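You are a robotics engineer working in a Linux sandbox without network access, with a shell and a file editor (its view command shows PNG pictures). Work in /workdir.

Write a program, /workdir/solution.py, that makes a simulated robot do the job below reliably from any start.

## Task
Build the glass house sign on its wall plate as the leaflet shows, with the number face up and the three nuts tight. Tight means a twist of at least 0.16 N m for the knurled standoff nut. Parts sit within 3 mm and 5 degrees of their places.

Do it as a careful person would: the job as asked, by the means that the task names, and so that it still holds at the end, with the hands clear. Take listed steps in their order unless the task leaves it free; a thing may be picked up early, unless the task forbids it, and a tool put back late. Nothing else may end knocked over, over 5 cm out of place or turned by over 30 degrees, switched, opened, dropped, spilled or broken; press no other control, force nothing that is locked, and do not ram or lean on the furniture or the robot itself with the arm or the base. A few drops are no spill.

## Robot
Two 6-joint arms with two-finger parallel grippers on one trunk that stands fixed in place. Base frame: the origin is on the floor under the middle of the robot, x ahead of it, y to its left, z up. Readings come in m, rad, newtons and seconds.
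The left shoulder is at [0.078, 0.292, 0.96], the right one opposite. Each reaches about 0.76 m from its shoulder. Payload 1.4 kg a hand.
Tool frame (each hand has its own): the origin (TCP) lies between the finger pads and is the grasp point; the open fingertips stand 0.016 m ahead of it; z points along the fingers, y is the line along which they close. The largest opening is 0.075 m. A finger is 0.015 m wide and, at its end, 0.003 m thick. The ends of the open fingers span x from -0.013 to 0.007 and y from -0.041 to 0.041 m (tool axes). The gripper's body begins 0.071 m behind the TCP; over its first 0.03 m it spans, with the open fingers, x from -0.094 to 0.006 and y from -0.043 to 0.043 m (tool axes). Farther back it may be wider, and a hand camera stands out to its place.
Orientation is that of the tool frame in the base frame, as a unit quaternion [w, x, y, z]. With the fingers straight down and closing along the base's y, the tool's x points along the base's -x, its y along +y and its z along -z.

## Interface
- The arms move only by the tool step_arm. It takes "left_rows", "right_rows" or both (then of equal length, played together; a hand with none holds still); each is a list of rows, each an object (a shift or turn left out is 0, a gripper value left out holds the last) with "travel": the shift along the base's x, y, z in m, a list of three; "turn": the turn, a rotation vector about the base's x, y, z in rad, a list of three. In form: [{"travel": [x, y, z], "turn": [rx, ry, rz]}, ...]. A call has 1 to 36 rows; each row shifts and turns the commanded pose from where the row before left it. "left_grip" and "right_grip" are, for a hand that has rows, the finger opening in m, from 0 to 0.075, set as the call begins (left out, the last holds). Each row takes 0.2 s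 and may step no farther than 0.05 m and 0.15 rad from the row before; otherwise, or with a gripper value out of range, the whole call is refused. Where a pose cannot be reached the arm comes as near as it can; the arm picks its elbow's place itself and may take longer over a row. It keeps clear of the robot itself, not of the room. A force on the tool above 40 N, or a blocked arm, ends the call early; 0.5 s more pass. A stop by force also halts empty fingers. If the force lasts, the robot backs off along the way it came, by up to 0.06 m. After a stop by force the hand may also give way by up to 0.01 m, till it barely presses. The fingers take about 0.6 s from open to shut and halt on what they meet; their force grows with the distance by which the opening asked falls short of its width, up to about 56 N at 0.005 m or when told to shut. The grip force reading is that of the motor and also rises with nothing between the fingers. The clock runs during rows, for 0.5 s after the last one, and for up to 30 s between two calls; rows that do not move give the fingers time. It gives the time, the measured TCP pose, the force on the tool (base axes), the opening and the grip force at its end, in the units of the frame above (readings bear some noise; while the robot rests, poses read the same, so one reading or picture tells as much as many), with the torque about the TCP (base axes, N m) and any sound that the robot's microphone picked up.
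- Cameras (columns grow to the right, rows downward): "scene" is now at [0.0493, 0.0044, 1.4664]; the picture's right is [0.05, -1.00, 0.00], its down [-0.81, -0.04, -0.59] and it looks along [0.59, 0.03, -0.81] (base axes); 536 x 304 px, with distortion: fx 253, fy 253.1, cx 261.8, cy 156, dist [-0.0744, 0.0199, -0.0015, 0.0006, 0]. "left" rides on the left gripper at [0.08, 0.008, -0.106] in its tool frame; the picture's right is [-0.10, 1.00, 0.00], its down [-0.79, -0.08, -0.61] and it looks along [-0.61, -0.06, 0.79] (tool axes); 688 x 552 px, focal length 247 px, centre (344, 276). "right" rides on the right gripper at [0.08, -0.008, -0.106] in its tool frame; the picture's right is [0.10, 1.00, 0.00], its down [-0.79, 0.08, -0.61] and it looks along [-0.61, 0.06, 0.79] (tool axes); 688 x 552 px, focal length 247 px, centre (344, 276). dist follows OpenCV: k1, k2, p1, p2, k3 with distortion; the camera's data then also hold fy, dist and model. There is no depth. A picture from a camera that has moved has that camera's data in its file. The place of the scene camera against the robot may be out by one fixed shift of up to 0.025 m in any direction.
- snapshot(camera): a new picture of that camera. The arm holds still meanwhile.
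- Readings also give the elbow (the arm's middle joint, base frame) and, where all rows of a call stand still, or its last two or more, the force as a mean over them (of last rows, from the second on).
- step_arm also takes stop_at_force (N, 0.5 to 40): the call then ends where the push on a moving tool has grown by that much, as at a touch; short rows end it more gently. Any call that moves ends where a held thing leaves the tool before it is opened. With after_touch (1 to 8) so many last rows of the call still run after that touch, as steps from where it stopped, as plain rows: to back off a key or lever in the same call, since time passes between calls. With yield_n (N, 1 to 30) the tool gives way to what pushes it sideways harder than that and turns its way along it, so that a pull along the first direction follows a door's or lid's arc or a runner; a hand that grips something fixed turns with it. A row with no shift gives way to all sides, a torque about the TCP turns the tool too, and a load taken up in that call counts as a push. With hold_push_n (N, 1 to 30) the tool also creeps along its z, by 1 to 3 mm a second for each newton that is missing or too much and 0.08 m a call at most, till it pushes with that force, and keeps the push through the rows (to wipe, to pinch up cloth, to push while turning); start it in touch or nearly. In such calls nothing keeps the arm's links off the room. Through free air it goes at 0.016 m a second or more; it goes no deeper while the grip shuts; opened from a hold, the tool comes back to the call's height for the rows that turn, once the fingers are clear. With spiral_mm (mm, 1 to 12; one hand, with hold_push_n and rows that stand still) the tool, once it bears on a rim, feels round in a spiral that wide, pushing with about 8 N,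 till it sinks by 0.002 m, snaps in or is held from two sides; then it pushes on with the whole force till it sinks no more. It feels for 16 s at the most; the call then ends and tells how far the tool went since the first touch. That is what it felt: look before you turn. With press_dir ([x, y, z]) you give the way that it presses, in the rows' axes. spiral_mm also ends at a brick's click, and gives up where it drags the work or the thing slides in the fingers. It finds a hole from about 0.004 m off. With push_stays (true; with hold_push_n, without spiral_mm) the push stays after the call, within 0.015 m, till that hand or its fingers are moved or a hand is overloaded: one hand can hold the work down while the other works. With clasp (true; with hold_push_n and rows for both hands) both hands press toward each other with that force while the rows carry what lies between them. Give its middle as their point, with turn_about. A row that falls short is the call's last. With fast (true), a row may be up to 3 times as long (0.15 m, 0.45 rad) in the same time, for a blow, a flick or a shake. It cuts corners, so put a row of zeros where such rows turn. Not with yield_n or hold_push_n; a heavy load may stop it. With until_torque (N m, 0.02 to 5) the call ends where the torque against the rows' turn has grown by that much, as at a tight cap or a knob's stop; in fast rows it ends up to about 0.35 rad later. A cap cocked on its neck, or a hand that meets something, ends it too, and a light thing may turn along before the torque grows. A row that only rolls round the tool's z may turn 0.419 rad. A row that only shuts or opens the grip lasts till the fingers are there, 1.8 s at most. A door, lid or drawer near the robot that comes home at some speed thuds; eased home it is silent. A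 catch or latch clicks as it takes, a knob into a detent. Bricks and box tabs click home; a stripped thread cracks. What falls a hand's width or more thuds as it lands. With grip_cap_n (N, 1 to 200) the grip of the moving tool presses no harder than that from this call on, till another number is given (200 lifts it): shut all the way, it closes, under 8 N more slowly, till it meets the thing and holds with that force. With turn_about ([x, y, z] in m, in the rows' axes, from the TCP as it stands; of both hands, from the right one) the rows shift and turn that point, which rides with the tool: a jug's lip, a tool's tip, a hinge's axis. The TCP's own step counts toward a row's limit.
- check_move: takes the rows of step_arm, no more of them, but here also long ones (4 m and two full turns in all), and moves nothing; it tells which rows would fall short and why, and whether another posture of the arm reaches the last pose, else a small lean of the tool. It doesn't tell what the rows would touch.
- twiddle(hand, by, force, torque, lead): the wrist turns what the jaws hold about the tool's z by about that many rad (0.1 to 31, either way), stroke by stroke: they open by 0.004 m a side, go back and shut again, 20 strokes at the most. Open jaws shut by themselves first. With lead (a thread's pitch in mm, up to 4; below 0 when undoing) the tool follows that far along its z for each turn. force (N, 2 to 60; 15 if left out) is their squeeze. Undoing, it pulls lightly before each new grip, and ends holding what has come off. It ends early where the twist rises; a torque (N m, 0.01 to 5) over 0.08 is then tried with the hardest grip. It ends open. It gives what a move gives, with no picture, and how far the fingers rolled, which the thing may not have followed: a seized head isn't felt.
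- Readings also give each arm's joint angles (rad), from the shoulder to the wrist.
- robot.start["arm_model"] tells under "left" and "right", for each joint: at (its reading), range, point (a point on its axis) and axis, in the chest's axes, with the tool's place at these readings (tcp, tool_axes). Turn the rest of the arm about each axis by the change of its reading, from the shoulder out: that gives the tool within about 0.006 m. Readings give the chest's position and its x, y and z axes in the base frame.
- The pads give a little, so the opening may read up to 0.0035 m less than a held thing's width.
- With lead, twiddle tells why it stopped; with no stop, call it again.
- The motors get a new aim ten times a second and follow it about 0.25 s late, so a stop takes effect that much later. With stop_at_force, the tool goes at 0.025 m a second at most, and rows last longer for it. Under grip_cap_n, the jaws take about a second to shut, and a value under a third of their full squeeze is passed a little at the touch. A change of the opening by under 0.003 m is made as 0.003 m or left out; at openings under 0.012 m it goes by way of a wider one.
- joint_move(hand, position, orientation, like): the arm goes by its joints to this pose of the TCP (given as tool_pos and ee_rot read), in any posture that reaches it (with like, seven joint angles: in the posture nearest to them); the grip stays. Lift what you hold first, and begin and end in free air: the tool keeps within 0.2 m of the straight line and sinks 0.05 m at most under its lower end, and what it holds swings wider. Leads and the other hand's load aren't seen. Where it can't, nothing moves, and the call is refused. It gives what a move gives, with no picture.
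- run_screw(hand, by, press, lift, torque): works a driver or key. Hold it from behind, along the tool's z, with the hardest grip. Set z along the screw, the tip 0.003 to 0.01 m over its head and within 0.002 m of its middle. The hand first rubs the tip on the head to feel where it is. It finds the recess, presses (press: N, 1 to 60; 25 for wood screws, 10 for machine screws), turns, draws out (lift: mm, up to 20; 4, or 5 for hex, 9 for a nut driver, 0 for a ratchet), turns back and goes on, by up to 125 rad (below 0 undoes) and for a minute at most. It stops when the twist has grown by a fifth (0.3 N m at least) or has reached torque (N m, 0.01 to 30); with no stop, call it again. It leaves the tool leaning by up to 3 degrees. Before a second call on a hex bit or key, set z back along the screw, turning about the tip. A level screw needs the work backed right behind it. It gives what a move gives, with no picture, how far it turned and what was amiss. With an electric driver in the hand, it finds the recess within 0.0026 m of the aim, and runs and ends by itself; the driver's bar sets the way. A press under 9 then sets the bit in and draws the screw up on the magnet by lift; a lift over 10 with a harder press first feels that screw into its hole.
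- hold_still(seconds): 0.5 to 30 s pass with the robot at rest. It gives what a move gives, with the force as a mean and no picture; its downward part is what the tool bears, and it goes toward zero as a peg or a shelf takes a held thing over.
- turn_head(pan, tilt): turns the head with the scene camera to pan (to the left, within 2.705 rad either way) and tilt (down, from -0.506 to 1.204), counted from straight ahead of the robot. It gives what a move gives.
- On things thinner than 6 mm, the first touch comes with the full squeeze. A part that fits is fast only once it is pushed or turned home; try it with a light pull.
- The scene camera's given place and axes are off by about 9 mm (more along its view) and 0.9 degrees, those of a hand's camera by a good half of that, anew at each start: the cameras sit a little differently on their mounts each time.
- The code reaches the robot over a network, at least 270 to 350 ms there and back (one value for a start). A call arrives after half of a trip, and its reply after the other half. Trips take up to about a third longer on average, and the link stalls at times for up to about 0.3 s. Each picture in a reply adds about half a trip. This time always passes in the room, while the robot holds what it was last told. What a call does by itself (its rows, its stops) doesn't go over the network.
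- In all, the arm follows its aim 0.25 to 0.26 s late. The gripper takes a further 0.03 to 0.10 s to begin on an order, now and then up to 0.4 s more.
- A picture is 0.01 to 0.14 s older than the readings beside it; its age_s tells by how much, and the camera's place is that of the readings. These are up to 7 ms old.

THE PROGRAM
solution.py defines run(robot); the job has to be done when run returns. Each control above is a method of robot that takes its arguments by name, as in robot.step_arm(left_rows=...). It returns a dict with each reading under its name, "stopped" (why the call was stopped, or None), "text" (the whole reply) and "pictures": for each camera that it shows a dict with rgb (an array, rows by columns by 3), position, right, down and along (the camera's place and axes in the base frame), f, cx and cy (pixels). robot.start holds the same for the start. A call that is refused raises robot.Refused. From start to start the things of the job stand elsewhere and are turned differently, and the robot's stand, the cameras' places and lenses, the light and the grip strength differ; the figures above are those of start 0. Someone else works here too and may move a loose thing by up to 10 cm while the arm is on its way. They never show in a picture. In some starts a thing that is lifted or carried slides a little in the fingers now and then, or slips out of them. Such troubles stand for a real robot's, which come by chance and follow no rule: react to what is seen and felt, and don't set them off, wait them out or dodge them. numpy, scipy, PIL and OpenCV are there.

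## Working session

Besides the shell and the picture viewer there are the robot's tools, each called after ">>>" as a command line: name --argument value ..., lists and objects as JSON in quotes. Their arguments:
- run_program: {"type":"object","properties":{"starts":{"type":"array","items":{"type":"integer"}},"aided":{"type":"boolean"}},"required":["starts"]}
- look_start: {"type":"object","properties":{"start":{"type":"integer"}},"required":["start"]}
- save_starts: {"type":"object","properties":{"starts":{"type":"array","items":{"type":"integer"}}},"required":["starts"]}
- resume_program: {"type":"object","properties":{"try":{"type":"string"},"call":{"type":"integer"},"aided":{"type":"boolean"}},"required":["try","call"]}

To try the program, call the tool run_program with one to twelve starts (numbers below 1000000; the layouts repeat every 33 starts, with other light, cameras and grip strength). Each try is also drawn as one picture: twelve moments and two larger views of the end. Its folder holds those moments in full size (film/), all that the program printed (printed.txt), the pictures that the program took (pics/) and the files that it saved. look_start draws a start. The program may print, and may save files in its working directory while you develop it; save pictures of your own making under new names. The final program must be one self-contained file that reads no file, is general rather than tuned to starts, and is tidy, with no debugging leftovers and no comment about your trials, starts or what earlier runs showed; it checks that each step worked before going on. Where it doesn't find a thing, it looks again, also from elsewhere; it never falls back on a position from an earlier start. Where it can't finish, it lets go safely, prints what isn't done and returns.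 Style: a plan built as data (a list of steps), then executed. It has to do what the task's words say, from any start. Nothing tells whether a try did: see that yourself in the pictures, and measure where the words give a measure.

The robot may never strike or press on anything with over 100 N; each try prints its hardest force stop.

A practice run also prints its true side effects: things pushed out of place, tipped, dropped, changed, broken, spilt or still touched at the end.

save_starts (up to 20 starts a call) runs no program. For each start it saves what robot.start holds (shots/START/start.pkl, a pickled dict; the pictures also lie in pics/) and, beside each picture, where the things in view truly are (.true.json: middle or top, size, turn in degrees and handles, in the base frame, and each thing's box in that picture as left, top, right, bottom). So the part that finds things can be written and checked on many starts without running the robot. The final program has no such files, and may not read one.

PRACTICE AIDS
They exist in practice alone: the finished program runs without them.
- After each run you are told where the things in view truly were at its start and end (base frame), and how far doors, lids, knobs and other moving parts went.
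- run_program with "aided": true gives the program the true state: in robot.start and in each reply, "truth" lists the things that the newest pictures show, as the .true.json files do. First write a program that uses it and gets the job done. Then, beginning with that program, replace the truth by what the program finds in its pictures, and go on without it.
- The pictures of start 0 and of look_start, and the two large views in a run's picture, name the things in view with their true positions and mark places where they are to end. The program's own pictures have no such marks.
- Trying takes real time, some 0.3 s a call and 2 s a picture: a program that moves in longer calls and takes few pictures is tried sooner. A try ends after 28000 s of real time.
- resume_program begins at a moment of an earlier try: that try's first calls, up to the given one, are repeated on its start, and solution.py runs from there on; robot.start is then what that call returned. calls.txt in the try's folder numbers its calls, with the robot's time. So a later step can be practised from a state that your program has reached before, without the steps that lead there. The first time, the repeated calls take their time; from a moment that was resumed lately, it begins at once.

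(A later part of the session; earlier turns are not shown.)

```bash
cd /workdir && ls && wc -l vis.py kit.py arm.py cell.py job.py devlog.py && cat kit.py
```

```text
__pycache__
arm.py
cell.py
devlog.py
feas.py
job.py
kit.py
m0.py
old
pics
q1.py
q3.py
q4.py
replay.py
runs
shots
show.py
solution.py
start0
tmp
vis.py
x1.py
  443 vis.py
  111 kit.py
  180 arm.py
  217 cell.py
  312 job.py
   89 devlog.py
 1352 total
from vis import *

# The kit, in the board's frame: its origin is on the mat under the wall plate's middle.
STUDS = [0.05 * np.array([np.cos(a), np.sin(a), 0]) for a in np.radians([0, 120, 240])]
MAT_TOP = 0.76
STUD_TOP = 0.123
POST_TOP = 0.06
PLATE_PLACE = (0.0008, 0.0002, 0.0004)
POSTS = {"green": (0.02, 0.235), "clear": (0.02, -0.235)}
MAT_FRONT, MAT_BACK, MAT_SIDE = -0.179, 0.137, 0.347
ROW_X = -0.13
ROW_Y = {"long": (0.206, 0.258, 0.31), "short": (0.05, 0.102, 0.154),
         "bush": (-0.05, -0.102, -0.154), "nut": (-0.206, -0.258, -0.31)}
RADIUS = {"long": 0.0093, "short": 0.0093, "bush": 0.0103, "nut": 0.0113, "green": 0.0673, "clear": 0.0824}
HEIGHT = {"long": 0.028, "short": 0.016, "bush": 0.005, "nut": 0.0145, "green": 0.005, "clear": 0.005}
SEAT = {"long": 0.0552, "green": 0.0834, "short": 0.0886, "clear": 0.1047, "bush": 0.1098, "nut": 0.1148}
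WEIGHT = {"long": 0.15, "short": 0.1, "bush": 0.0, "nut": 0.15, "green": 1.75, "clear": 2.6}
SHANK = 0.004
# Runs of the outline of the number on the clear disc, in mm, with the paint on their left.
NUMBER = [[(-16.2, 27), (-16.2, 3.5)], [(-10.7, 5), (-10.7, 19)], [(7.5, 12.5), (-11, 27.5)],
          [(-6, 17.5), (7.5, 6.3), (16, 4.2), (23, 7.5), (25.7, 15)],
          [(25, -28.5), (25, -5)], [(19.5, -6.5), (19.5, -21)], [(18, -22), (-16, -8)], [(-16, -13.7), (23, -29.2)]]


def box(lo, hi):
    return np.array([(x, y, z) for x in (lo[0], hi[0]) for y in (lo[1], hi[1]) for z in (lo[2], hi[2])])


def board_shapes():
    """The mat's rim, the nest, the posts and the bushes' holders; then the board, the table and the leaflet's room."""
    rim = [line([MAT_BACK, -MAT_SIDE, 0], [MAT_BACK, MAT_SIDE, 0], X, MAT),
           line([MAT_FRONT, -MAT_SIDE, -0.001], [MAT_FRONT, MAT_SIDE, -0.001], -X, MAT)]
    rim += [line([MAT_FRONT, s * MAT_SIDE, 0], [MAT_BACK, s * MAT_SIDE, 0], s * Y, MAT) for s in (-1, 1)]
    nest = [(0.058 * np.cos(a), 0.058 * np.sin(a)) for a in np.radians(np.arange(30, 360, 60))]
    return ([Marks(Edges.join(rim)), Block(nest, 0, 0.05, WOOD, top=False)]
            + [Cylinder(0.0338, 0, POST_TOP, WOOD, at=at, top=False) for at in POSTS.values()]
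            + [Cylinder(0.0086, 0, 0.012, WOOD, at=(ROW_X, y), top=False) for y in ROW_Y["bush"]]
            + [Lump(box((-0.181, -0.35, -0.02), (0.14, 0.35, -0.001))), Lump(box((-0.4, -0.7, -0.06), (0.4, 0.7, -0.02))),
               Lump(box((0.15, -0.35, -0.02), (0.3, 0.35, 0.25)))])


def plate_shapes():
    shapes = [Block([s[:2] for s in STUDS], 0.05, SEAT["long"], ANY, rounding=0.0148)]
    for s in STUDS:
        shapes += [Cylinder(0.003, SEAT["long"] + 0.001, STUD_TOP - 0.002, ANY, at=s, top=False, bottom=False),
                   Cylinder(0.0018, STUD_TOP - 0.001, STUD_TOP, ANY, at=s, bottom=False)]
    return shapes


def part_shapes(kind, contrast=LIGHT):
    """A part's shapes. Its origin is the middle of its underside (of a bush: of its flange's underside)."""
    r, h = RADIUS[kind], HEIGHT[kind]
    if kind == "nut":
        return [Cylinder(r, 0, h - 0.0015, contrast, top=False), Cylinder(r - 0.0013, h - 0.0015, h, contrast, bottom=False)]
    if kind == "green":
        return [Cylinder(r, 0, h, GREEN), Marks(Edges.join([circle(0.005, s + h * Z, MINT) for s in STUDS]), Z)]
    if kind == "clear":
        inner = circle(0.0715, h * Z)
        paint = [circle(0.0755, h * Z, LIGHT), Edges(inner.points, inner.step, -inner.out, LIGHT)]
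        for run in NUMBER:
            p = np.c_[np.array(run) * 1e-3, np.full(len(run), h)]
            paint += [line(a, b, np.cross(unit(b - a), Z), LIGHT, 0.0003) for a, b in zip(p, p[1:])]
        return [Cylinder(r, 0, h, MINT), Marks(Edges.join(paint), Z)]
    return [Cylinder(r, 0, h, contrast)]


def rest_place(kind, i=0):
    """Where the kit's layout has a part."""
    if kind in POSTS:
        return np.array([*POSTS[kind], POST_TOP])
    return np.array([ROW_X, ROW_Y[kind][i], 0.012 if kind == "bush" else 0.0])


# A finger in the tool's frame, in mm (x, y outward from its pad, z): runs of its outline with their outward ways,
# and the corners of its two convex pieces. APEX is the corner that is lowest when the hand leans.
FINGER = [([(-6.7, 0, 14.7), (-16, 0, 5), (-26, 0.5, -6.7), (-39.4, 1.3, -23.1)], (-1, 0, 1)),
          ([(5.9, 3.2, 14), (5.9, 6.3, -4), (6, 7.7, -11.7), (5.9, 16.3, -31.9), (6, 22.9, -47.9)], (0, 1, 0)),
          ([(5, 0, 16), (-7, 0, 16)], (0, -1, 0.3)),
          ([(6, 0.3, 16), (6, 2.7, 16)], (0, 0, 1))]
FINGER_PIECES = [[(6, 0, 16), (-8, 0, 16), (6, 3, 16), (-8, 3, 16), (6, 0, -12), (6, 8, -12), (-31, 0, -12), (-31, 8, -12)],
                 [(6, 0, -12), (6, 8, -12), (-31, 0, -12), (-31, 8, -12), (6, 0, -70), (6, 30, -60), (-60, 0, -45),
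                  (-94, 0, -70), (-94, 25, -70)]]
APEX = np.array([0.006, 0, 0.016])


def on_finger(points, side, opening):
    return (np.array(points) * 1e-3 + opening / 2 * Y) * [1, side, 1]


def finger_marks(opening):
    runs = []
    for side in (-1, 1):
        for points, out in FINGER:
            p = on_finger(points, side, opening)
            runs += [line(a, b, np.array(out) * [1, side, 1], DARK, 0.0002) for a, b in zip(p, p[1:])]
    return [Marks(Edges.join(runs))]


@lru_cache(64)
def gripper_shapes(opening, margin=0.0):
    """The fingers, grown by a margin, the gripper's body and the wrist."""
    grown = box([-margin] * 3, [margin] * 3) if margin else np.zeros((1, 3))
    fingers = [Lump((on_finger(piece, side, opening)[:, None] + grown).reshape(-1, 3))
               for side in (-1, 1) for piece in FINGER_PIECES]
    return fingers + [Lump(box((-0.096, -0.046, -0.101), (0.008, 0.046, -0.069))), Lump(box((-0.08, -0.036, -0.23), (-0.008, 0.036, -0.1)))]


def camera_shapes(mount):
    """The hand camera's housing and its stalk."""
    housing = mount(box([-0.012, -0.012, -0.02], [0.012, 0.012, 0.002]))
    return [Lump(housing), Lump(np.r_[box((0.0, -0.006, -0.098), (0.008, 0.006, -0.082)), mount.p + box([-0.006] * 3, [0.006] * 3)])]
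```

```bash
cd /workdir && cat vis.py
```

```text
from functools import cached_property, lru_cache
from itertools import product

import cv2
import numpy as np
from scipy.ndimage import gaussian_filter1d
from scipy.spatial import ConvexHull
from scipy.spatial.transform import Rotation

X, Y, Z = np.eye(3)


def rot(w):
    """Rotation matrix of a rotation vector."""
    return cv2.Rodrigues(np.asarray(w, float))[0]


def rotvec(R):
    """Rotation vector of a rotation matrix."""
    s = np.array([R[2, 1] - R[1, 2], R[0, 2] - R[2, 0], R[1, 0] - R[0, 1]]) / 2
    c, n = (np.trace(R) - 1) / 2, np.linalg.norm(s)
    if c < -0.9:
        return cv2.Rodrigues(R)[0].ravel()
    return s * (np.arctan2(n, c) / n if n > 1e-12 else 1.0)


def unit(v):
    return v / np.maximum(np.linalg.norm(v, axis=-1, keepdims=True), 1e-12)


class Pose:
    """A rigid placement: rotation R and position p."""

    def __init__(self, p=(0, 0, 0), R=None):
        self.p, self.R = np.array(p, float), np.eye(3) if R is None else R

    def __matmul__(self, other):
        return Pose(self.p + self.R @ other.p, self.R @ other.R)

    def __call__(self, points):
        return np.asarray(points, float) @ self.R.T + self.p

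    def inv(self):
        return Pose(-self.R.T @ self.p, self.R.T)

    def moved(self, d):
        """Shifted by d[:3] and turned about its own origin by d[3:], in the parent's axes."""
        return Pose(self.p + d[:3], rot(d[3:]) @ self.R if len(d) > 3 else self.R)

    def minus(self, other):
        return np.r_[self.p - other.p, rotvec(self.R @ other.R.T)]


class Picture:
    """A camera picture with its lens model."""

    def __init__(self, data):
        self.img = data["rgb"].astype(np.float32) / 255
        self.f = np.array([data["f"], data.get("fy", data["f"])])
        self.c = np.array([data["cx"], data["cy"]]) - 0.5
        self.dist = data.get("dist")
        u, _, vt = np.linalg.svd(np.c_[data["right"], data["down"], data["along"]])
        self.given = Pose(data["position"], u @ vt)

    def project(self, pc):
        xy = pc[..., :2] / np.maximum(pc[..., 2:], 1e-3)
        if self.dist is not None:
            k1, k2, p1, p2, k3 = self.dist
            x, y = xy[..., 0], xy[..., 1]
            r2 = np.minimum(x * x + y * y, 3.0)
            g = 1 + r2 * (k1 + r2 * (k2 + r2 * k3))
            xy = np.stack([x * g + 2 * p1 * x * y + p2 * (r2 + 2 * x * x),
                           y * g + p1 * (r2 + 2 * y * y) + 2 * p2 * x * y], -1)
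        return xy * self.f + self.c

    def inside(self, uv, margin=3):
        h, w = self.img.shape[:2]
        return ((uv > margin) & (uv < np.array([w, h]) - 1 - margin)).all(-1)

    def sample(self, uv, img=None):
        uv = uv.astype(np.float32)
        return cv2.remap(self.img if img is None else img, uv[..., 0], uv[..., 1],
                         cv2.INTER_LINEAR, borderMode=cv2.BORDER_REPLICATE)

    @cached_property
    def gradients(self):
        """The slopes of the colours along rows and columns, relative to the brightness there."""
        level = 0.15 + cv2.GaussianBlur(self.img.mean(2), (0, 0), 2)
        soft = cv2.GaussianBlur(self.img, (0, 0), 1.2)
        return [cv2.Sobel(soft, cv2.CV_32F, *d, scale=1 / 8) / level[..., None] for d in ((1, 0), (0, 1))]


# How the colour changes from outside an edge to its inside; ANY takes every change.
ANY, LIGHT, DARK, WOOD, MAT, GREEN, MINT = range(7)
CONTRAST = np.array([[0, 0, 0], [.33, .34, .33], [-.33, -.34, -.33], [1.0, .1, -.7],
                     [-.9, -.3, .6], [-1.2, .5, .1], [-.4, 1.0, -.1]])


class Edges:
    """Points on edges, with the step to the next point, the outward way and the kind of contrast."""

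    def __init__(self, points, step, out, kind):
        self.points = points
        self.step, self.out = np.broadcast_to(step, points.shape), np.broadcast_to(out, points.shape)
        self.kind = np.broadcast_to(kind, len(points))

    def __getitem__(self, keep):
        return Edges(self.points[keep], self.step[keep], self.out[keep], self.kind[keep])

    @staticmethod
    def join(items):
        return Edges(*(np.concatenate([getattr(e, k) for e in items]) for k in ("points", "step", "out", "kind")))


def line(a, b, out, kind, trim=0.001):
    a, b = np.array(a, float), np.array(b, float)
    way, length = unit(b - a), np.linalg.norm(b - a)
    n = max(1, int((length - 2 * trim) / 0.001))
    along = trim + (np.arange(n) + 0.5) * (length - 2 * trim) / n
    return Edges(a + along[:, None] * way, way * (length - 2 * trim) / n, np.array(out, float), kind)


def circle(radius, centre=(0, 0, 0), kind=ANY, arc=(0, 2 * np.pi)):
    n = max(6, int((arc[1] - arc[0]) * max(radius, 0.005) / 0.001))
    a = arc[0] + (np.arange(n) + 0.5) * (arc[1] - arc[0]) / n
    out = np.c_[np.cos(a), np.sin(a), 0 * a]
    return Edges(radius * out + centre, np.cross(Z, out) * radius * (arc[1] - arc[0]) / n, out, kind)


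class Prism:
    """An upright convex solid between two heights. Its rims give edges where they form its outline."""

    def __init__(self, rim, z0, z1, kind, top=True, bottom=True):
        self.rim, self.z0, self.z1, self.kind = rim, z0, z1, kind
        self.caps = [(z, way) for z, way, used in ((z1, 1, top), (z0, -1, bottom)) if used]
        some = rim[::max(1, len(rim.points) // 18)]
        walls = np.c_[some.out, -(some.out * some.points).sum(1)]
        self.planes = np.r_[walls, [[0, 0, 1, -z1], [0, 0, -1, z0]]]
        self.cloud = np.concatenate([rim.points[::5] + z * Z for z in np.linspace(z0, z1, int((z1 - z0) / 0.008) + 2)])

    def edges(self, eye):
        faces = ((eye - self.rim.points) * self.rim.out).sum(1) > 0
        found = self.sides(eye)
        for z, way in self.caps:
            e = self.rim[faces != ((eye[2] - z) * way > 0)]
            found.append(Edges(e.points + z * Z, e.step, e.out + way * Z, self.kind))
        return found

    def sides(self, eye):
        return []


class Cylinder(Prism):
    def __init__(self, radius, z0, z1, kind, at=(0, 0), **more):
        self.radius, self.at = radius, np.array([at[0], at[1], 0.0])
        super().__init__(circle(radius, self.at), z0, z1, kind, **more)

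    def sides(self, eye):
        d = (eye - self.at)[:2]
        if np.hypot(*d) <= self.radius or self.z1 - self.z0 < 0.0035:
            return []
        angles = np.arctan2(d[1], d[0]) + np.array([-1, 1]) * np.arccos(self.radius / np.hypot(*d))
        outs = np.c_[np.cos(angles), np.sin(angles), [0, 0]]
        return [line(self.at + self.radius * o + self.z0 * Z, self.at + self.radius * o + self.z1 * Z,
                     o, self.kind, 0.0007) for o in outs]


class Block(Prism):
    """A prism over a polygon whose corners run anticlockwise; they may be rounded."""

    def __init__(self, corners, z0, z1, kind, rounding=0.0, **more):
        self.corners = np.c_[corners, np.zeros(len(corners))]
        ends = np.roll(self.corners, -1, 0)
        self.outs = np.cross(unit(ends - self.corners), Z)
        self.rounding, rim = rounding, []
        for a, b, before, out in zip(self.corners, ends, np.roll(self.outs, 1, 0), self.outs):
            if rounding:
                start = np.arctan2(before[1], before[0])
                rim.append(circle(rounding, a, arc=(start, start + np.arccos(before @ out))))
            rim.append(line(a + rounding * out, b + rounding * out, out, kind, 0 if rounding else 0.002))
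        super().__init__(Edges.join(rim), z0, z1, kind, **more)

    def sides(self, eye):
        if self.rounding or self.z1 - self.z0 < 0.01:
            return []
        faces = ((eye - self.corners) * self.outs).sum(1) > 0
        return [line(self.corners[i] + self.z0 * Z, self.corners[i] + self.z1 * Z,
                     self.outs[i] + self.outs[i - 1], self.kind, 0.003)
                for i in range(len(faces)) if faces[i] != faces[i - 1]]


class Marks:
    """Fixed edges, seen only from the side that they face, if one is given."""
    planes = None

    def __init__(self, edges, facing=None):
        self.fixed, self.facing = edges, facing

    def edges(self, eye):
        if self.facing is None:
            return [self.fixed]
        return [self.fixed[unit(eye - self.fixed.points) @ self.facing > 0.2]]


class Lump:
    """A convex solid that is in the way but gives no edges."""

    def __init__(self, points):
        self.cloud, self.planes = points, np.unique(ConvexHull(points).equations.round(7), axis=0)

    def edges(self, eye):
        return []


class Body:
    """A frame that rides on its parent and carries shapes."""

    def __init__(self, name, pose, parent=None, shapes=(), doubt=None):
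        self.name, self.pose, self.parent, self.shapes, self.doubt = name, pose, parent, list(shapes), doubt

    def hand_over(self, parent, doubt):
        """Lets the body ride on another parent from now on."""
        self.pose, self.parent, self.doubt = parent.world().inv() @ self.world(), parent, doubt

    def solids(self):
        return [shape for shape in self.shapes if shape.planes is not None]

    def world(self):
        return self.parent.world() @ self.pose if self.parent else self.pose

    def chain(self):
        return [self] + (self.parent.chain() if self.parent else [])


def hidden(eye, points, planes, slack=0.0008):
    """Which points a convex solid hides from the eye."""
    start = planes[:, :3] @ eye + planes[:, 3] + slack
    rate = (points - eye) @ planes[:, :3].T
    t = -start / np.where(np.abs(rate) < 1e-12, 1e-12, rate)
    enter = np.where(rate < 0, t, 0).max(1)
    leave = np.where(rate >= 0, t, 1).min(1)
    return enter < leave


class View:
    """A picture, the body that is its camera, and the bodies to be seen in it."""

    def __init__(self, picture, camera, bodies):
        self.picture, self.camera, self.bodies = picture, camera, list(bodies)

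    def pixels(self, points):
        return self.picture.project(self.camera.world().inv()(points))

    def clear(self, points, skip=()):
        """Which of these world points no solid hides."""
        seen, eye = np.ones(len(points), bool), self.camera.world().p
        for body in self.bodies:
            back = body.world().inv()
            for shape in body.solids():
                if body not in skip and seen.any():
                    seen[seen] = ~hidden(back(eye), back(points[seen]), shape.planes)
        return seen

    def sample(self, spacing=2.5, only=None):
        """Picks the model's visible edge points, evenly spaced in the picture."""
        cam = self.camera.world()
        picked, owner = [circle(0.01)[:0]], [np.zeros(0, int)]
        for i, body in enumerate(self.bodies):
            to_cam = cam.inv() @ body.world()
            eye = to_cam.inv().p
            found = [e for shape in body.shapes for e in shape.edges(eye)] if only is None or body in only else []
            if not found:
                continue
            e = Edges.join(found)
            pc = to_cam(e.points)
            uv = self.picture.project(pc)
            ok = (pc[:, 2] > 0.02) & self.picture.inside(uv, 6)
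            length = np.linalg.norm(self.picture.project(to_cam(e.points + e.step)) - uv, axis=1) * ok
            ok &= np.diff(np.floor(np.cumsum(np.minimum(length, spacing)) / spacing), prepend=0) > 0
            picked.append(e[ok])
            owner.append(np.full(ok.sum(), i))
        self.edges, self.owner = Edges.join(picked), np.concatenate(owner)
        seen = self.clear(self.placed(self.edges.points))
        self.edges, self.owner = self.edges[seen], self.owner[seen]
        self.uv = self.pixels(self.placed(self.edges.points))
        way = unit(self.pixels(self.placed(self.edges.points + 0.1 * self.edges.step)) - self.uv)
        out = self.pixels(self.placed(self.edges.points + 1e-4 * self.edges.out)) - self.uv
        self.normal = np.c_[way[:, 1], -way[:, 0]]
        self.normal *= np.where((self.normal * out).sum(1) < 0, -1, 1)[:, None]

    def placed(self, points):
        result = np.empty_like(points)
        for i in np.unique(self.owner):
            result[self.owner == i] = self.bodies[i].world()(points[self.owner == i])
        return result

    def search(self, reach):
        """Finds, for each model point, the picture's edge within reach along its normal."""
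        self.sample()
        if not len(self.uv):
            self.found, self.weight = self.uv, np.zeros(0)
            return
        offsets = np.arange(-np.ceil(reach) - 3, np.ceil(reach) + 3.1, 0.5)
        along = self.uv[:, None] + offsets[None, :, None] * self.normal[:, None]
        side = np.c_[-self.normal[:, 1], self.normal[:, 0]][:, None]
        profile = sum(self.picture.sample(along + t * side) for t in (-1, 0, 1)) / 3

        def strength(values):
            slope = -2 * gaussian_filter1d(values, 1.6, axis=1, order=1, mode="nearest")
            signed = np.einsum("nsc,nc->ns", slope, CONTRAST[self.edges.kind])
            return np.where((self.edges.kind == ANY)[:, None], np.linalg.norm(slope, axis=2) / 1.73, signed)

        g = strength(profile) / (0.15 + profile.mean((1, 2)))[:, None]
        peak = (g >= np.roll(g, 1, 1)) & (g > np.roll(g, -1, 1)) & (np.abs(offsets) <= reach)
        score = np.where(peak, np.sqrt(np.clip(g, 0, 0.2)) * np.exp(-0.5 * (offsets / (0.8 * reach)) ** 2), 0)
        best, rows = np.clip(score.argmax(1), 3, len(offsets) - 4), np.arange(len(g))
        self.weight = np.where(score.max(1) > 0, np.clip((g[rows, best] - 0.02) / 0.05, 0, 1), 0)
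        # Blur is even in linear light, so the edge's exact place is taken there.
        g = strength(profile ** 2.2)
        best = best - 1 + g[rows[:, None], best[:, None] + np.arange(-1, 2)].argmax(1)
        a, b, c = g[rows, best - 1], g[rows, best], g[rows, best + 1]
        offset = offsets[best] + 0.25 * np.clip((a - c) / np.minimum(a - 2 * b + c, -1e-9), -2, 2)
        self.found = self.uv + offset[:, None] * self.normal

    def misfit(self):
        return ((self.found - self.pixels(self.placed(self.edges.points))) * self.normal).sum(1)

    def slopes(self, free):
        """How far each edge point moves along its normal for small moves of the free bodies."""
        points = self.placed(self.edges.points)
        uv = self.pixels(points)
        pull = np.stack([((self.pixels(points + 1e-6 * a) - uv) * self.normal).sum(1) / 1e-6 for a in (X, Y, Z)], 1)
        J = np.zeros((len(points), 6 * len(free)))
        for k, body in enumerate(free):
            sign = np.array([body in b.chain() for b in self.bodies], float)[self.owner] - (body in self.camera.chain())
            if not sign.any():
                continue
            axes = body.parent.world().R if body.parent else np.eye(3)
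            J[:, 6 * k:6 * k + 3] = sign[:, None] * pull @ axes
            J[:, 6 * k + 3:6 * k + 6] = sign[:, None] * np.cross(points - body.world().p, pull) @ axes
        return J

    def hits(self, bodies=None):
        """For each edge point of these bodies, whether it lies on an edge of the picture."""
        mine = np.array([bodies is None or b in bodies for b in self.bodies])[self.owner]
        return ((self.weight > 0.2) & (np.abs(self.misfit()) < 1.2))[mine]


def spread(shift, turn):
    """A covariance from standard deviations in mm and degrees (one value, or one for each axis)."""
    return np.diag(np.r_[np.broadcast_to(shift, 3) * 1e-3, np.radians(np.broadcast_to(turn, 3))] ** 2)


def fit(views, priors, reaches=(5, 3, 2, 2), swell=0.0):
    """Moves the bodies in priors ({body: (pose, covariance)}) till the model's edges lie on the pictures'.

    Returns the covariance of each."""
    free = list(priors)
    stiff = [np.linalg.inv(priors[b][1]) for b in free]
    for reach in reaches:
        for view in views:
            view.search(reach)
        for scale in (0.5 * reach, 0.35 * reach, 0.3 * reach):
            H, g = np.zeros((6 * len(free),) * 2), np.zeros(6 * len(free))
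            for k, body in enumerate(free):
                H[6 * k:6 * k + 6, 6 * k:6 * k + 6] = stiff[k]
                g[6 * k:6 * k + 6] = stiff[k] @ priors[body][0].minus(body.pose)
            for view in views:
                if len(view.weight):
                    r, J = view.misfit(), view.slopes(free)
                    w = view.weight / (1 + (r / scale) ** 2) ** 2 / (0.45 * reach) ** 2
                    H, g = H + J.T @ (w[:, None] * J), g + J.T @ (w * r)
                    # Blur and shading swell or shrink each outline a little, so its size tells nothing of its distance.
                    for i in np.unique(view.owner) if swell else ():
                        own = w * (view.owner == i)
                        share = 1 / (own.sum() + 1 / swell ** 2)
                        H, g = H - share * np.outer(own @ J, own @ J), g - share * (own @ J) * (own @ r)
            step = np.linalg.solve(H, g)
            for k, body in enumerate(free):
                body.pose = body.pose.moved(step[6 * k:6 * k + 6])
    cov = np.linalg.inv(H)
    return {b: cov[6 * k:6 * k + 6, 6 * k:6 * k + 6] for k, b in enumerate(free)}


def lattice(*axes):
    """All sums of one move from each axis. An axis is (direction, span, step); a direction has six numbers."""
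    lines = [np.outer(np.arange(-round(span / step), round(span / step) + 1) * step, way) for way, span, step in axes]
    return np.array([np.sum(moves, 0) for moves in product(*lines)])


def slide(way):
    return np.r_[way, 0, 0, 0]


def turn(way):
    return np.r_[0, 0, 0, way]


def scan(views, body, moves, pivot=None, spacing=3.0, toll=0.0):
    """Gives the body the one of these moves (world axes, turns about the pivot) that best lays the model on the pictures.

    The longest move pays the toll. Returns the score, of which 1 is the most."""
    pivot = body.world().p if pivot is None else pivot
    R = Rotation.from_rotvec(moves[:, 3:]).as_matrix()
    shift = pivot + moves[:, :3] - R @ pivot
    score, count = np.zeros(len(moves)), 0
    for view in views:
        carried = body in view.camera.chain()
        view.sample(spacing, [b for b in view.bodies if (body in b.chain()) != carried])
        if not len(view.uv):
            continue
        points, kind = view.placed(view.edges.points), view.edges.kind
        for part in np.array_split(np.arange(len(moves)), len(moves) * len(points) // 200000 + 1):
            if carried:
                uv = view.pixels((points - shift[part, None]) @ R[part])
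            else:
                uv = view.pixels(points @ R[part].transpose(0, 2, 1) + shift[part, None])
            slope = sum(view.picture.sample(uv, g) * n[:, None] for g, n in zip(view.picture.gradients, view.normal.T))
            strength = np.where(kind == ANY, np.linalg.norm(slope, axis=2) / 1.73, -(slope * CONTRAST[kind]).sum(2))
            score[part] += (np.tanh(strength / 0.06) * view.picture.inside(uv)).sum(1)
        count += len(points)
    score = score / max(count, 20)
    best = (score - toll * np.linalg.norm(moves / np.maximum(np.abs(moves).max(0), 1e-9), axis=1)).argmax()
    if count:
        moved = Pose(shift[best], R[best]) @ body.world()
        body.pose = body.parent.world().inv() @ moved if body.parent else moved
    return score[best]


def aim_camera(view, body, reach):
    """Turns the body that carries the camera so that the model falls on the picture, from up to reach pixels off."""
    cam, pixel = view.camera.world(), 1 / view.picture.f[0]
    right, down, along = (turn(axis) for axis in cam.R.T)
    for span, step, roll in ((reach, 3, 0.1 * reach), (3, 1.5, 1.5)):
        score = scan([view], body, lattice((right, span * pixel, step * pixel), (down, span * pixel, step * pixel),
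                                           (along, np.radians(roll), np.radians(step / 2))), cam.p, 7)
    return score


def agreement(views, bodies=None):
    """The share of the bodies' edge points that lie on an edge of the pictures; None where too little is in view."""
    good = np.concatenate([view.hits(bodies) for view in views])
    return good.mean() if len(good) >= 12 else None
```

```bash
cd /workdir && cat arm.py cell.py
```

```text
from kit import *

JOINTS = [0, 1, 3, 4, 5, 6]
FRICTION = np.radians([0.16, 0.33, 0.27, 0.24, 0.22, 0.2])
PLAY = np.radians([0.13, 0, 0, 0, 0, 0])
STIFFNESS = np.array([80, 80, 80, 25, 15, 15])
OPEN = 0.075


def facing(yaw, pitch, roll=0.0):
    """The tool's axes: fingers leaning by pitch from straight down, toward yaw (degrees)."""
    yaw, pitch, roll = np.radians([yaw, pitch, roll])
    return rot(yaw * Z) @ rot(-pitch * Y) @ np.diag([-1.0, 1, -1]) @ rot(roll * Z)


class Arm:
    """One arm: its kinematics, and what pictures have shown of the error in its readings.

    The joints are soft: each comes to rest off its aim by its sag, give or take its friction."""

    def __init__(self, start, side):
        self.side, self.sign = side, 1 if side == "left" else -1
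        model, chest = start["arm_model"][side], np.array(start["chest position"])
        self.zero, self.limits = np.array(model["at"])[JOINTS], np.array(model["range"])[JOINTS]
        self.pivots, self.axes = np.array(model["point"])[JOINTS] + chest, unit(np.array(model["axis"])[JOINTS])
        u, _, vt = np.linalg.svd(np.array(model["tool_axes"]).T)
        self.tip = Pose(model["tcp"] + chest, u @ vt)
        self.sightings, self.leftovers = [], None
        self.offset, self.stand, self.bias, self.slack = np.zeros(6), np.zeros(3), np.zeros(6), np.zeros(6)
        self.load = (0.0, np.zeros(3))
        self.tool = Body(side, Pose(), doubt=spread(25, 4))
        along = unit(np.array([-0.609, -0.06 * self.sign, 0.791]))
        down = unit(np.cross(along, [-0.098 * self.sign, 0.995, 0]))
        self.camera = Body("camera", Pose([0.0797, 0.008 * self.sign, -0.106], np.c_[np.cross(down, along), down, along]), self.tool)
        self.fittings = camera_shapes(self.camera.pose)
        self.q = np.array(start[side + "_joint angles"])[JOINTS]
        self.read(start)
        self.aim = self.q.copy()

    def nominal(self, q):
        """The tool's pose at these joint angles as the robot reckons it, and its Jacobian."""
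        R, p, pivots, axes = np.eye(3), np.zeros(3), [], []
        for pivot, axis, angle in zip(self.pivots, self.axes, q - self.zero):
            pivots.append(R @ pivot + p)
            axes.append(R @ axis)
            R = R @ rot(axis * angle)
            p = pivots[-1] - R @ pivot
        pose = Pose(p, R) @ self.tip
        return pose, np.r_[np.cross(axes, pose.p - pivots).T, np.transpose(axes)]

    def chain(self, q):
        """The tool's true pose at these joint readings, and its Jacobian."""
        pose, J = self.nominal(q + self.offset)
        error = slide(self.stand)
        if self.leftovers:
            places, errors, last = self.leftovers
            distance = ((places - q) ** 2).sum(1)
            w = 1 / (0.15 ** 2 + distance) ** 2
            error = error + w @ errors / (w.sum() + 10) + last * np.exp(-distance[-1] / 0.4 ** 2)
        return pose.moved(error), J

    def sighted(self):
        """Keeps what a picture has shown of the tool's true pose, and fits the joints' offsets and the arm's stand anew."""
        here = self.now()
        self.sightings = [s for s in self.sightings if np.linalg.norm(s[0] - here) > 0.1] + [(here, self.tool.pose)]
        noise = np.repeat([0.0012, 0.005], 3)
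        prior = 1 / np.r_[np.full(6, np.radians(2.5)), 0.025, 0.025, 0.012]
        self.leftovers = None
        for _ in range(2):
            A, b = [np.diag(prior)], [-prior * np.r_[self.offset, self.stand]]
            for q, seen in self.sightings:
                pose, J = self.chain(q)
                A.append(np.c_[J, np.eye(6, 3)] / noise[:, None])
                b.append(seen.minus(pose) / noise)
            step = np.linalg.lstsq(np.concatenate(A), np.concatenate(b), rcond=None)[0]
            self.offset, self.stand = self.offset + step[:6], self.stand + step[6:]
        errors = np.array([seen.minus(self.chain(q)[0]) for q, seen in self.sightings])
        self.leftovers = [np.array([q for q, _ in self.sightings]), errors, np.zeros(6)]
        self.leftovers[2] = self.tool.pose.minus(self.chain(here)[0])

    def now(self):
        """The joint readings, with the play between motor and link."""
        return self.q + self.slack

    def read(self, reply):
        """Takes in new readings; the tool's position has finer digits than the joint angles."""
        q = np.array(reply[self.side + "_joint angles"])[JOINTS]
        pose, J = self.nominal(q)
        q = q + J[:3].T @ np.linalg.solve(J[:3] @ J[:3].T + 0.003 * np.eye(3), reply[self.side + "_tool_pos"] - pose.p)
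        way = np.linalg.norm(q - self.q)
        far = 0.3 if len(self.sightings) > 3 else 0.8
        self.tool.doubt = self.tool.doubt + J @ J.T * np.radians(0.02 + 0.08 * min(way / 0.01, 1) + far * min(way, 1)) ** 2
        self.slack = np.clip(self.slack - (q - self.q), -PLAY, PLAY)
        self.q, self.opening = q, reply[self.side + "_opening"]
        self.force, self.torque = np.array(reply[self.side + "_force"]), np.array(reply[self.side + "_wrist_torque"])
        self.tool.pose, self.tool.shapes = self.chain(self.now())[0], gripper_shapes(round(self.opening, 3), 0.0012)

    def solve(self, pose, q=None):
        """Joint angles for a tool pose, and by how much (rad) they keep inside their limits."""
        q = self.now() if q is None else q
        scale = np.repeat([1, 0.2], 3)
        for _ in range(25):
            now, J = self.chain(q)
            miss = pose.minus(now) * scale
            if np.linalg.norm(miss) < 5e-5:
                return q, min((q - self.limits[:, 0]).min(), (self.limits[:, 1] - q).min())
            J = J * scale[:, None]
            step = np.linalg.solve(J.T @ J + 1e-5 * np.eye(6), J.T @ miss)
            q = q + step * min(1, 0.5 / np.abs(step).max())
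        return q, -1.0

    def sag(self, q):
        """How far the joints settle off their aims, under the load (its weight, and its place in the tool's frame)."""
        weight, place = self.load
        if not weight:
            return self.bias
        pose, J = self.chain(q)
        return self.bias + J.T @ np.r_[-weight * Z, np.cross(pose.R @ place, -weight * Z)] / STIFFNESS

    def aims(self, path, pace):
        """Joint aims, one a row, that take the arm through these joint angles in spite of friction and play."""
        aims, last = [self.aim], self.now()
        for q in path:
            end = q - self.sag(q) + (FRICTION + PLAY) * np.clip((q - last) / np.radians(0.15), -1, 1)
            step = self.nominal(end)[0].minus(self.nominal(aims[-1])[0])
            n = int(max(np.linalg.norm(step[:3]) / pace, np.linalg.norm(step[3:]) / 0.14, np.abs(end - aims[-1]).max() / 0.2)) + 1
            aims += list(np.linspace(aims[-1], end, n + 1)[1:])
            last = q
        return aims[1:]

    def nudged(self, move, touching=False):
        """The aim that makes a small move. A joint that turns back has first to cross its friction and play;
        in touch, that can be told only of the shoulder's upright joint."""
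        J = self.chain(self.now())[1] * np.repeat([1, 0.2], 3)[:, None]
        step = np.linalg.solve(J.T @ J + 2e-4 * np.eye(6), J.T @ (move * np.repeat([1, 0.2], 3)))
        way = np.sign(step) * (np.abs(step) > np.radians(0.04))
        idle = np.clip((self.q - self.aim - self.sag(self.q)) * way + FRICTION, 0, 2 * FRICTION) + self.slack * way + PLAY
        return self.aim + step + 0.5 * way * idle * (PLAY > 0 if touching else 1)

    def rows(self, aims):
        """The rows for step_arm that lead through these aims."""
        rows, last = [], self.aim
        for aim in aims:
            for n in range(1, 30):
                poses = [self.nominal(q)[0] for q in np.linspace(last, aim, n + 1)]
                steps = [b.minus(a) for a, b in zip(poses, poses[1:])]
                if all(np.linalg.norm(s[:3]) < 0.0495 and np.linalg.norm(s[3:]) < 0.149 for s in steps):
                    break
            rows += [{"travel": s[:3].tolist(), "turn": s[3:].tolist()} for s in steps]
            last = aim
        return rows

    def learn(self, way, gain):
        """Updates the joints' sag from where they came to rest after a free move that ended this way."""
        lag = self.q - self.aim - self.sag(self.q)
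        error = np.where(np.abs(way) > np.radians(0.08), lag + FRICTION * np.sign(way), lag - np.clip(lag, -FRICTION, FRICTION))
        self.bias = self.bias + gain * error

    def bearing(self, point):
        """The way from the shoulder to a point, in degrees."""
        return np.degrees(np.arctan2(*(point - self.pivots[0])[1::-1]))

    def room(self, poses, enough=0.0):
        """How far (rad) the joints keep inside their limits at these poses; it gives up once that is not enough."""
        q, least = np.array([0, 0.5, 1.8, -0.2, 1.57, 0]), 1.0
        for pose in poses:
            q, room = self.solve(pose, q)
            least = min(least, room)
            if least <= enough:
                break
        return least

    def eased(self, pose, pivot):
        """The pose, leaned about a pivot by as little as brings it within reach."""
        across = rot(np.radians(self.bearing(pose([0, 0, -0.186]))) * Z) @ Y
        for lean in sorted(np.radians(np.arange(-10, 10.1, 0.5)), key=abs):
            leaned = Pose(pivot, rot(lean * across)) @ Pose(-pivot) @ pose
            if self.room([leaned]) > 0.015:
                return leaned
        return pose
from arm import *
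from devlog import *  # DEV

TRAVEL_HEIGHT = 0.147


class Trouble(Exception):
    """A step has not worked."""


def apex_at(point, R):
    """The tool pose that has the fingers' lowest corner at a point."""
    return Pose(point - R @ APEX, R)


def shifted(pose, by):
    return Pose(pose.p + by, pose.R)


def straight(a, b, step=0.012):
    """Poses on the straight way from a to b."""
    d = b.minus(a)
    n = int(max(np.linalg.norm(d[:3]) / step, np.linalg.norm(d[3:]) / 0.2)) + 1
    return [a.moved(d * (i + 1) / n) for i in range(n)]


def gap(solids, points):
    """How far the points keep from the convex solids."""
    return min((points @ s.planes[:, :3].T + s.planes[:, 3]).max(1).min() for s in solids)


def resting(shift, turn=0.02):
    """The doubt (mm, degrees) in the pose of a thing that lies flat on its support."""
    return spread([shift, shift, 0.02], [0.02, 0.02, turn])


class Cell:
    """The robot, its model of the work place, and the means to move and to look."""

    def __init__(self, robot):
        self.robot = robot
        self.arms = [Arm(robot.start, side) for side in ("left", "right")]
        self.board = Body("board", Pose(), None, board_shapes())
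        self.plate = Body("plate", Pose(PLATE_PLACE), self.board, plate_shapes(), resting(1, 0.7))
        self.parts = [Body(kind, Pose(rest_place(kind, i)), self.board, part_shapes(kind), resting(1.5, 1.5 if kind in POSTS else 0.02))
                      for kind in RADIUS for i in range(1 if kind in POSTS else 3)]

    def things(self):
        return [self.board, self.plate] + self.parts

    def bodies(self):
        return self.things() + [arm.tool for arm in self.arms]

    def other(self, arm):
        return self.arms[arm is self.arms[0]]

    def held(self, arm):
        return [part for part in self.parts if part.parent is arm.tool]

    def hand(self, arm, opening):
        return gripper_shapes(round(opening, 3)) + arm.fittings

    def cloud(self, arm):
        """Points on the hand and on what it holds, in the tool's frame."""
        return np.concatenate([s.cloud for s in self.hand(arm, 0.05)]
                              + [part.pose(s.cloud) for part in self.held(arm) for s in part.solids()])

    def clearance(self, arm, pose, opening, skip=()):
        """How far the hand at this pose keeps from the things on the table."""
        solids = self.hand(arm, opening)
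        corners, least, cloud = pose(np.concatenate([s.cloud for s in solids])), 1.0, []
        for body in self.things():
            if body not in skip and body.parent not in [a.tool for a in self.arms]:
                place = body.world()
                least = min(least, gap(body.solids(), place.inv()(corners)))
                cloud += [place(s.cloud) for s in body.solids()]
        return min(least, gap(solids, pose.inv()(np.concatenate(cloud))))

    def apart(self, poses):
        """How far the two hands at these poses keep from each other, with what they hold."""
        return min(gap(self.hand(arm, 0.05), (poses[arm].inv() @ poses[self.other(arm)])(self.cloud(self.other(arm)))) for arm in poses)

    def play(self, aims, grips=None, gain=0.0, wait=0, **options):
        """Sends joint aims to the arms. Tells whether they were played to their end."""
        rows = {arm: arm.rows(a) for arm, a in aims.items()}
        count = max(len(r) for r in rows.values()) + wait
        ways = {arm: a[-1] - ([arm.aim] + a)[-2] for arm, a in aims.items()}
        for first in range(0, count, 36):
            call = dict(options)
            for arm in aims:
                call[arm.side + "_rows"] = (rows[arm] + [{}] * (count - len(rows[arm])))[first:first + 36]
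                if grips and arm in grips:
                    call[arm.side + "_grip"] = grips[arm]
            reply = self.robot.step_arm(**call)
            for arm in self.arms:
                arm.read(reply)
            if reply["stopped"] or "out of reach" in reply["text"]:
                for arm in aims:
                    arm.aim = arm.q.copy()
                return False
        for arm in aims:
            arm.aim = aims[arm][-1]
            arm.learn(ways[arm], gain)
        return True

    def route(self, arm, poses):
        path, q = [], arm.now()
        for pose in poses:
            q, room = arm.solve(pose, q)
            if room < 0:
                note("unreachable", pose.p, q)  # DEV
                raise Trouble(f"the {arm.side} hand can't reach {np.round(pose.p, 2)}")
            path.append(q)
        return path

    def move(self, arm, poses, grip=None, pause=0, pace=0.02, **options):
        """Takes an arm through these tool poses, after a pause of so many rows in which the fingers may work."""
        aims = [arm.aim] * pause + arm.aims(self.route(arm, poses), pace)
        return self.play({arm: aims}, None if grip is None else {arm: grip}, **options)

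    def nudge(self, arm, move, touching=False):
        """Makes a small move of the tool from where it stands."""
        aim = arm.nudged(move, touching)
        rows = int(np.linalg.norm(move[:3]) / 0.0035) + 1
        return self.play({arm: list(np.linspace(arm.aim, aim, rows + 1)[1:])}, gain=0 if touching else 0.4)

    def settle(self, arm, pose, within, tries=6):
        """Nudges the tool to within so many m of a pose (along x, y and z), as far as the readings tell."""
        misses = []  # DEV
        for _ in range(tries):
            miss = pose.minus(arm.tool.pose)
            misses.append(fmt(miss[:3]))  # DEV
            if (np.abs(miss[:3]) < within).all() or not self.nudge(arm, miss * np.repeat([0.85, 0.4], 3)):
                break
        note("  settle", arm.side, *misses)  # DEV

    def grip(self, arm, opening, wait=2, **options):
        return self.play({arm: [arm.aim]}, {arm: opening}, wait=wait, **options)

    def raised(self, arm, q):
        """Joint angles near q at which the hand and its load pass over everything on the board."""
        pose = arm.chain(q)[0]
        short = self.board.pose.p[2] + TRAVEL_HEIGHT + 0.004 * arm.load[0] - pose(self.cloud(arm))[:, 2].min()
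        home = unit((arm.pivots[0] - pose.p) * [1, 1, 0])
        for back in np.arange(0, 0.1, 0.01) if short > 0 else ():
            higher, room = arm.solve(shifted(pose, short * Z + back * home), q)
            if room > 0.01:
                return higher
        return q

    def overhead(self, arm, goal):
        """Joint angles that lead straight up, across and straight down to a tool pose."""
        first, last = arm.now(), self.route(arm, [goal])[0]
        if np.abs(last - first).max() < 0.02:
            return [last]
        path = []
        for q in (first, last):
            low, high = arm.chain(q)[0], arm.chain(self.raised(arm, q))[0]
            path.append([q] + [arm.solve(pose, q)[0] for pose in straight(low, high, 0.04)])
        across = np.linspace(path[0][-1], path[1][-1], int(np.abs(path[0][-1] - path[1][-1]).max() / 0.35) + 2)[1:-1]
        path = path[0] + [self.raised(arm, q) for q in across] + path[1][::-1]
        return [q for q, before in zip(path[1:], path) if np.abs(q - before).max() > 1e-3]

    def travel(self, goals, grips=None, pace=0.042):
        """Takes the hands over the work to these poses."""
        aims = {arm: arm.aims(self.overhead(arm, goal), pace) for arm, goal in goals.items()}
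        if not self.play(aims, grips, gain=0.8, wait=1):
            raise Trouble("a hand was stopped on its way")

    def picture(self, camera):
        return Picture(self.robot.snapshot(camera=camera)["pictures"][camera])

    def locate(self, view, tool):
        """Fits a hand's pose to its picture, searching the wider the less is known of it."""
        pose, doubt = tool.pose, tool.doubt
        reach = min(36, 3000 * np.sqrt(np.diag(doubt)[:3].max()))
        trials = [(reach, 0 * X)] + [(max(reach, 24), reach / 1800 * way) for way in (0 * X, X, -X, Y, -Y, Z, -Z)]
        results = []
        for reach, shift in trials:
            tool.pose = shifted(pose, shift)
            if reach > 6:
                aim_camera(view, tool, reach)
            fit([view], {tool: (pose, doubt * (4 if results else 1))}, (9, 6, 4, 3) if reach > 12 else (5, 3))
            results.append((agreement([view]) or 0, tool.pose))
            if results[-1][0] > 0.5:
                break
        if len(results) > 1: note("  trials", *["%.2f" % r[0] for r in results])  # DEV
        tool.pose = max(results[::-1], key=lambda result: result[0])[1]
        if len(results) > 1:
            tool.doubt = 4 * doubt

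    def look(self, arms, seek=None, tag=""):
        """Takes pictures with these hands and fits their poses and those of the things in view.

        seek gives, for some bodies, the moves by which they may have left the model's place."""
        views = [View(self.picture(arm.side), arm.camera, self.bodies()) for arm in arms]
        record(self, "state", tag, len(arms))  # DEV
        expected = {arm.tool: arm.tool.pose for arm in arms}
        for arm, view in zip(arms, views):
            self.locate(view, arm.tool)
        for body, moves in (seek or {}).items():
            for some in moves:
                scan(views, body, some, toll=0.04)
        in_view = {view.bodies[i] for view in views for i in view.owner} | {self.plate}
        priors = {tool: (pose, tool.doubt) for tool, pose in expected.items()}
        priors.update({body: (body.pose, body.doubt) for body in self.things()[1:] if body in in_view or body in (seek or ())})
        cov = fit(views, priors, (4, 3, 2, 2), swell=0.5)
        record(self, "fitted", tag, len(arms), views, priors, seek)  # DEV
        for body in priors:
            floor = spread(0.05, 0.01) if body in expected else spread(0.25, 0.25)
            body.doubt = cov[body] + np.minimum(floor, np.diag(np.maximum(np.diag(body.doubt - cov[body]), 0)))
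        for arm, view in zip(arms, views):
            if (agreement([view]) or 0) < 0.25:
                arm.tool.pose = expected[arm.tool]
                raise Trouble(f"the {arm.side} camera doesn't make out the board")
            arm.sighted()
        return views
```

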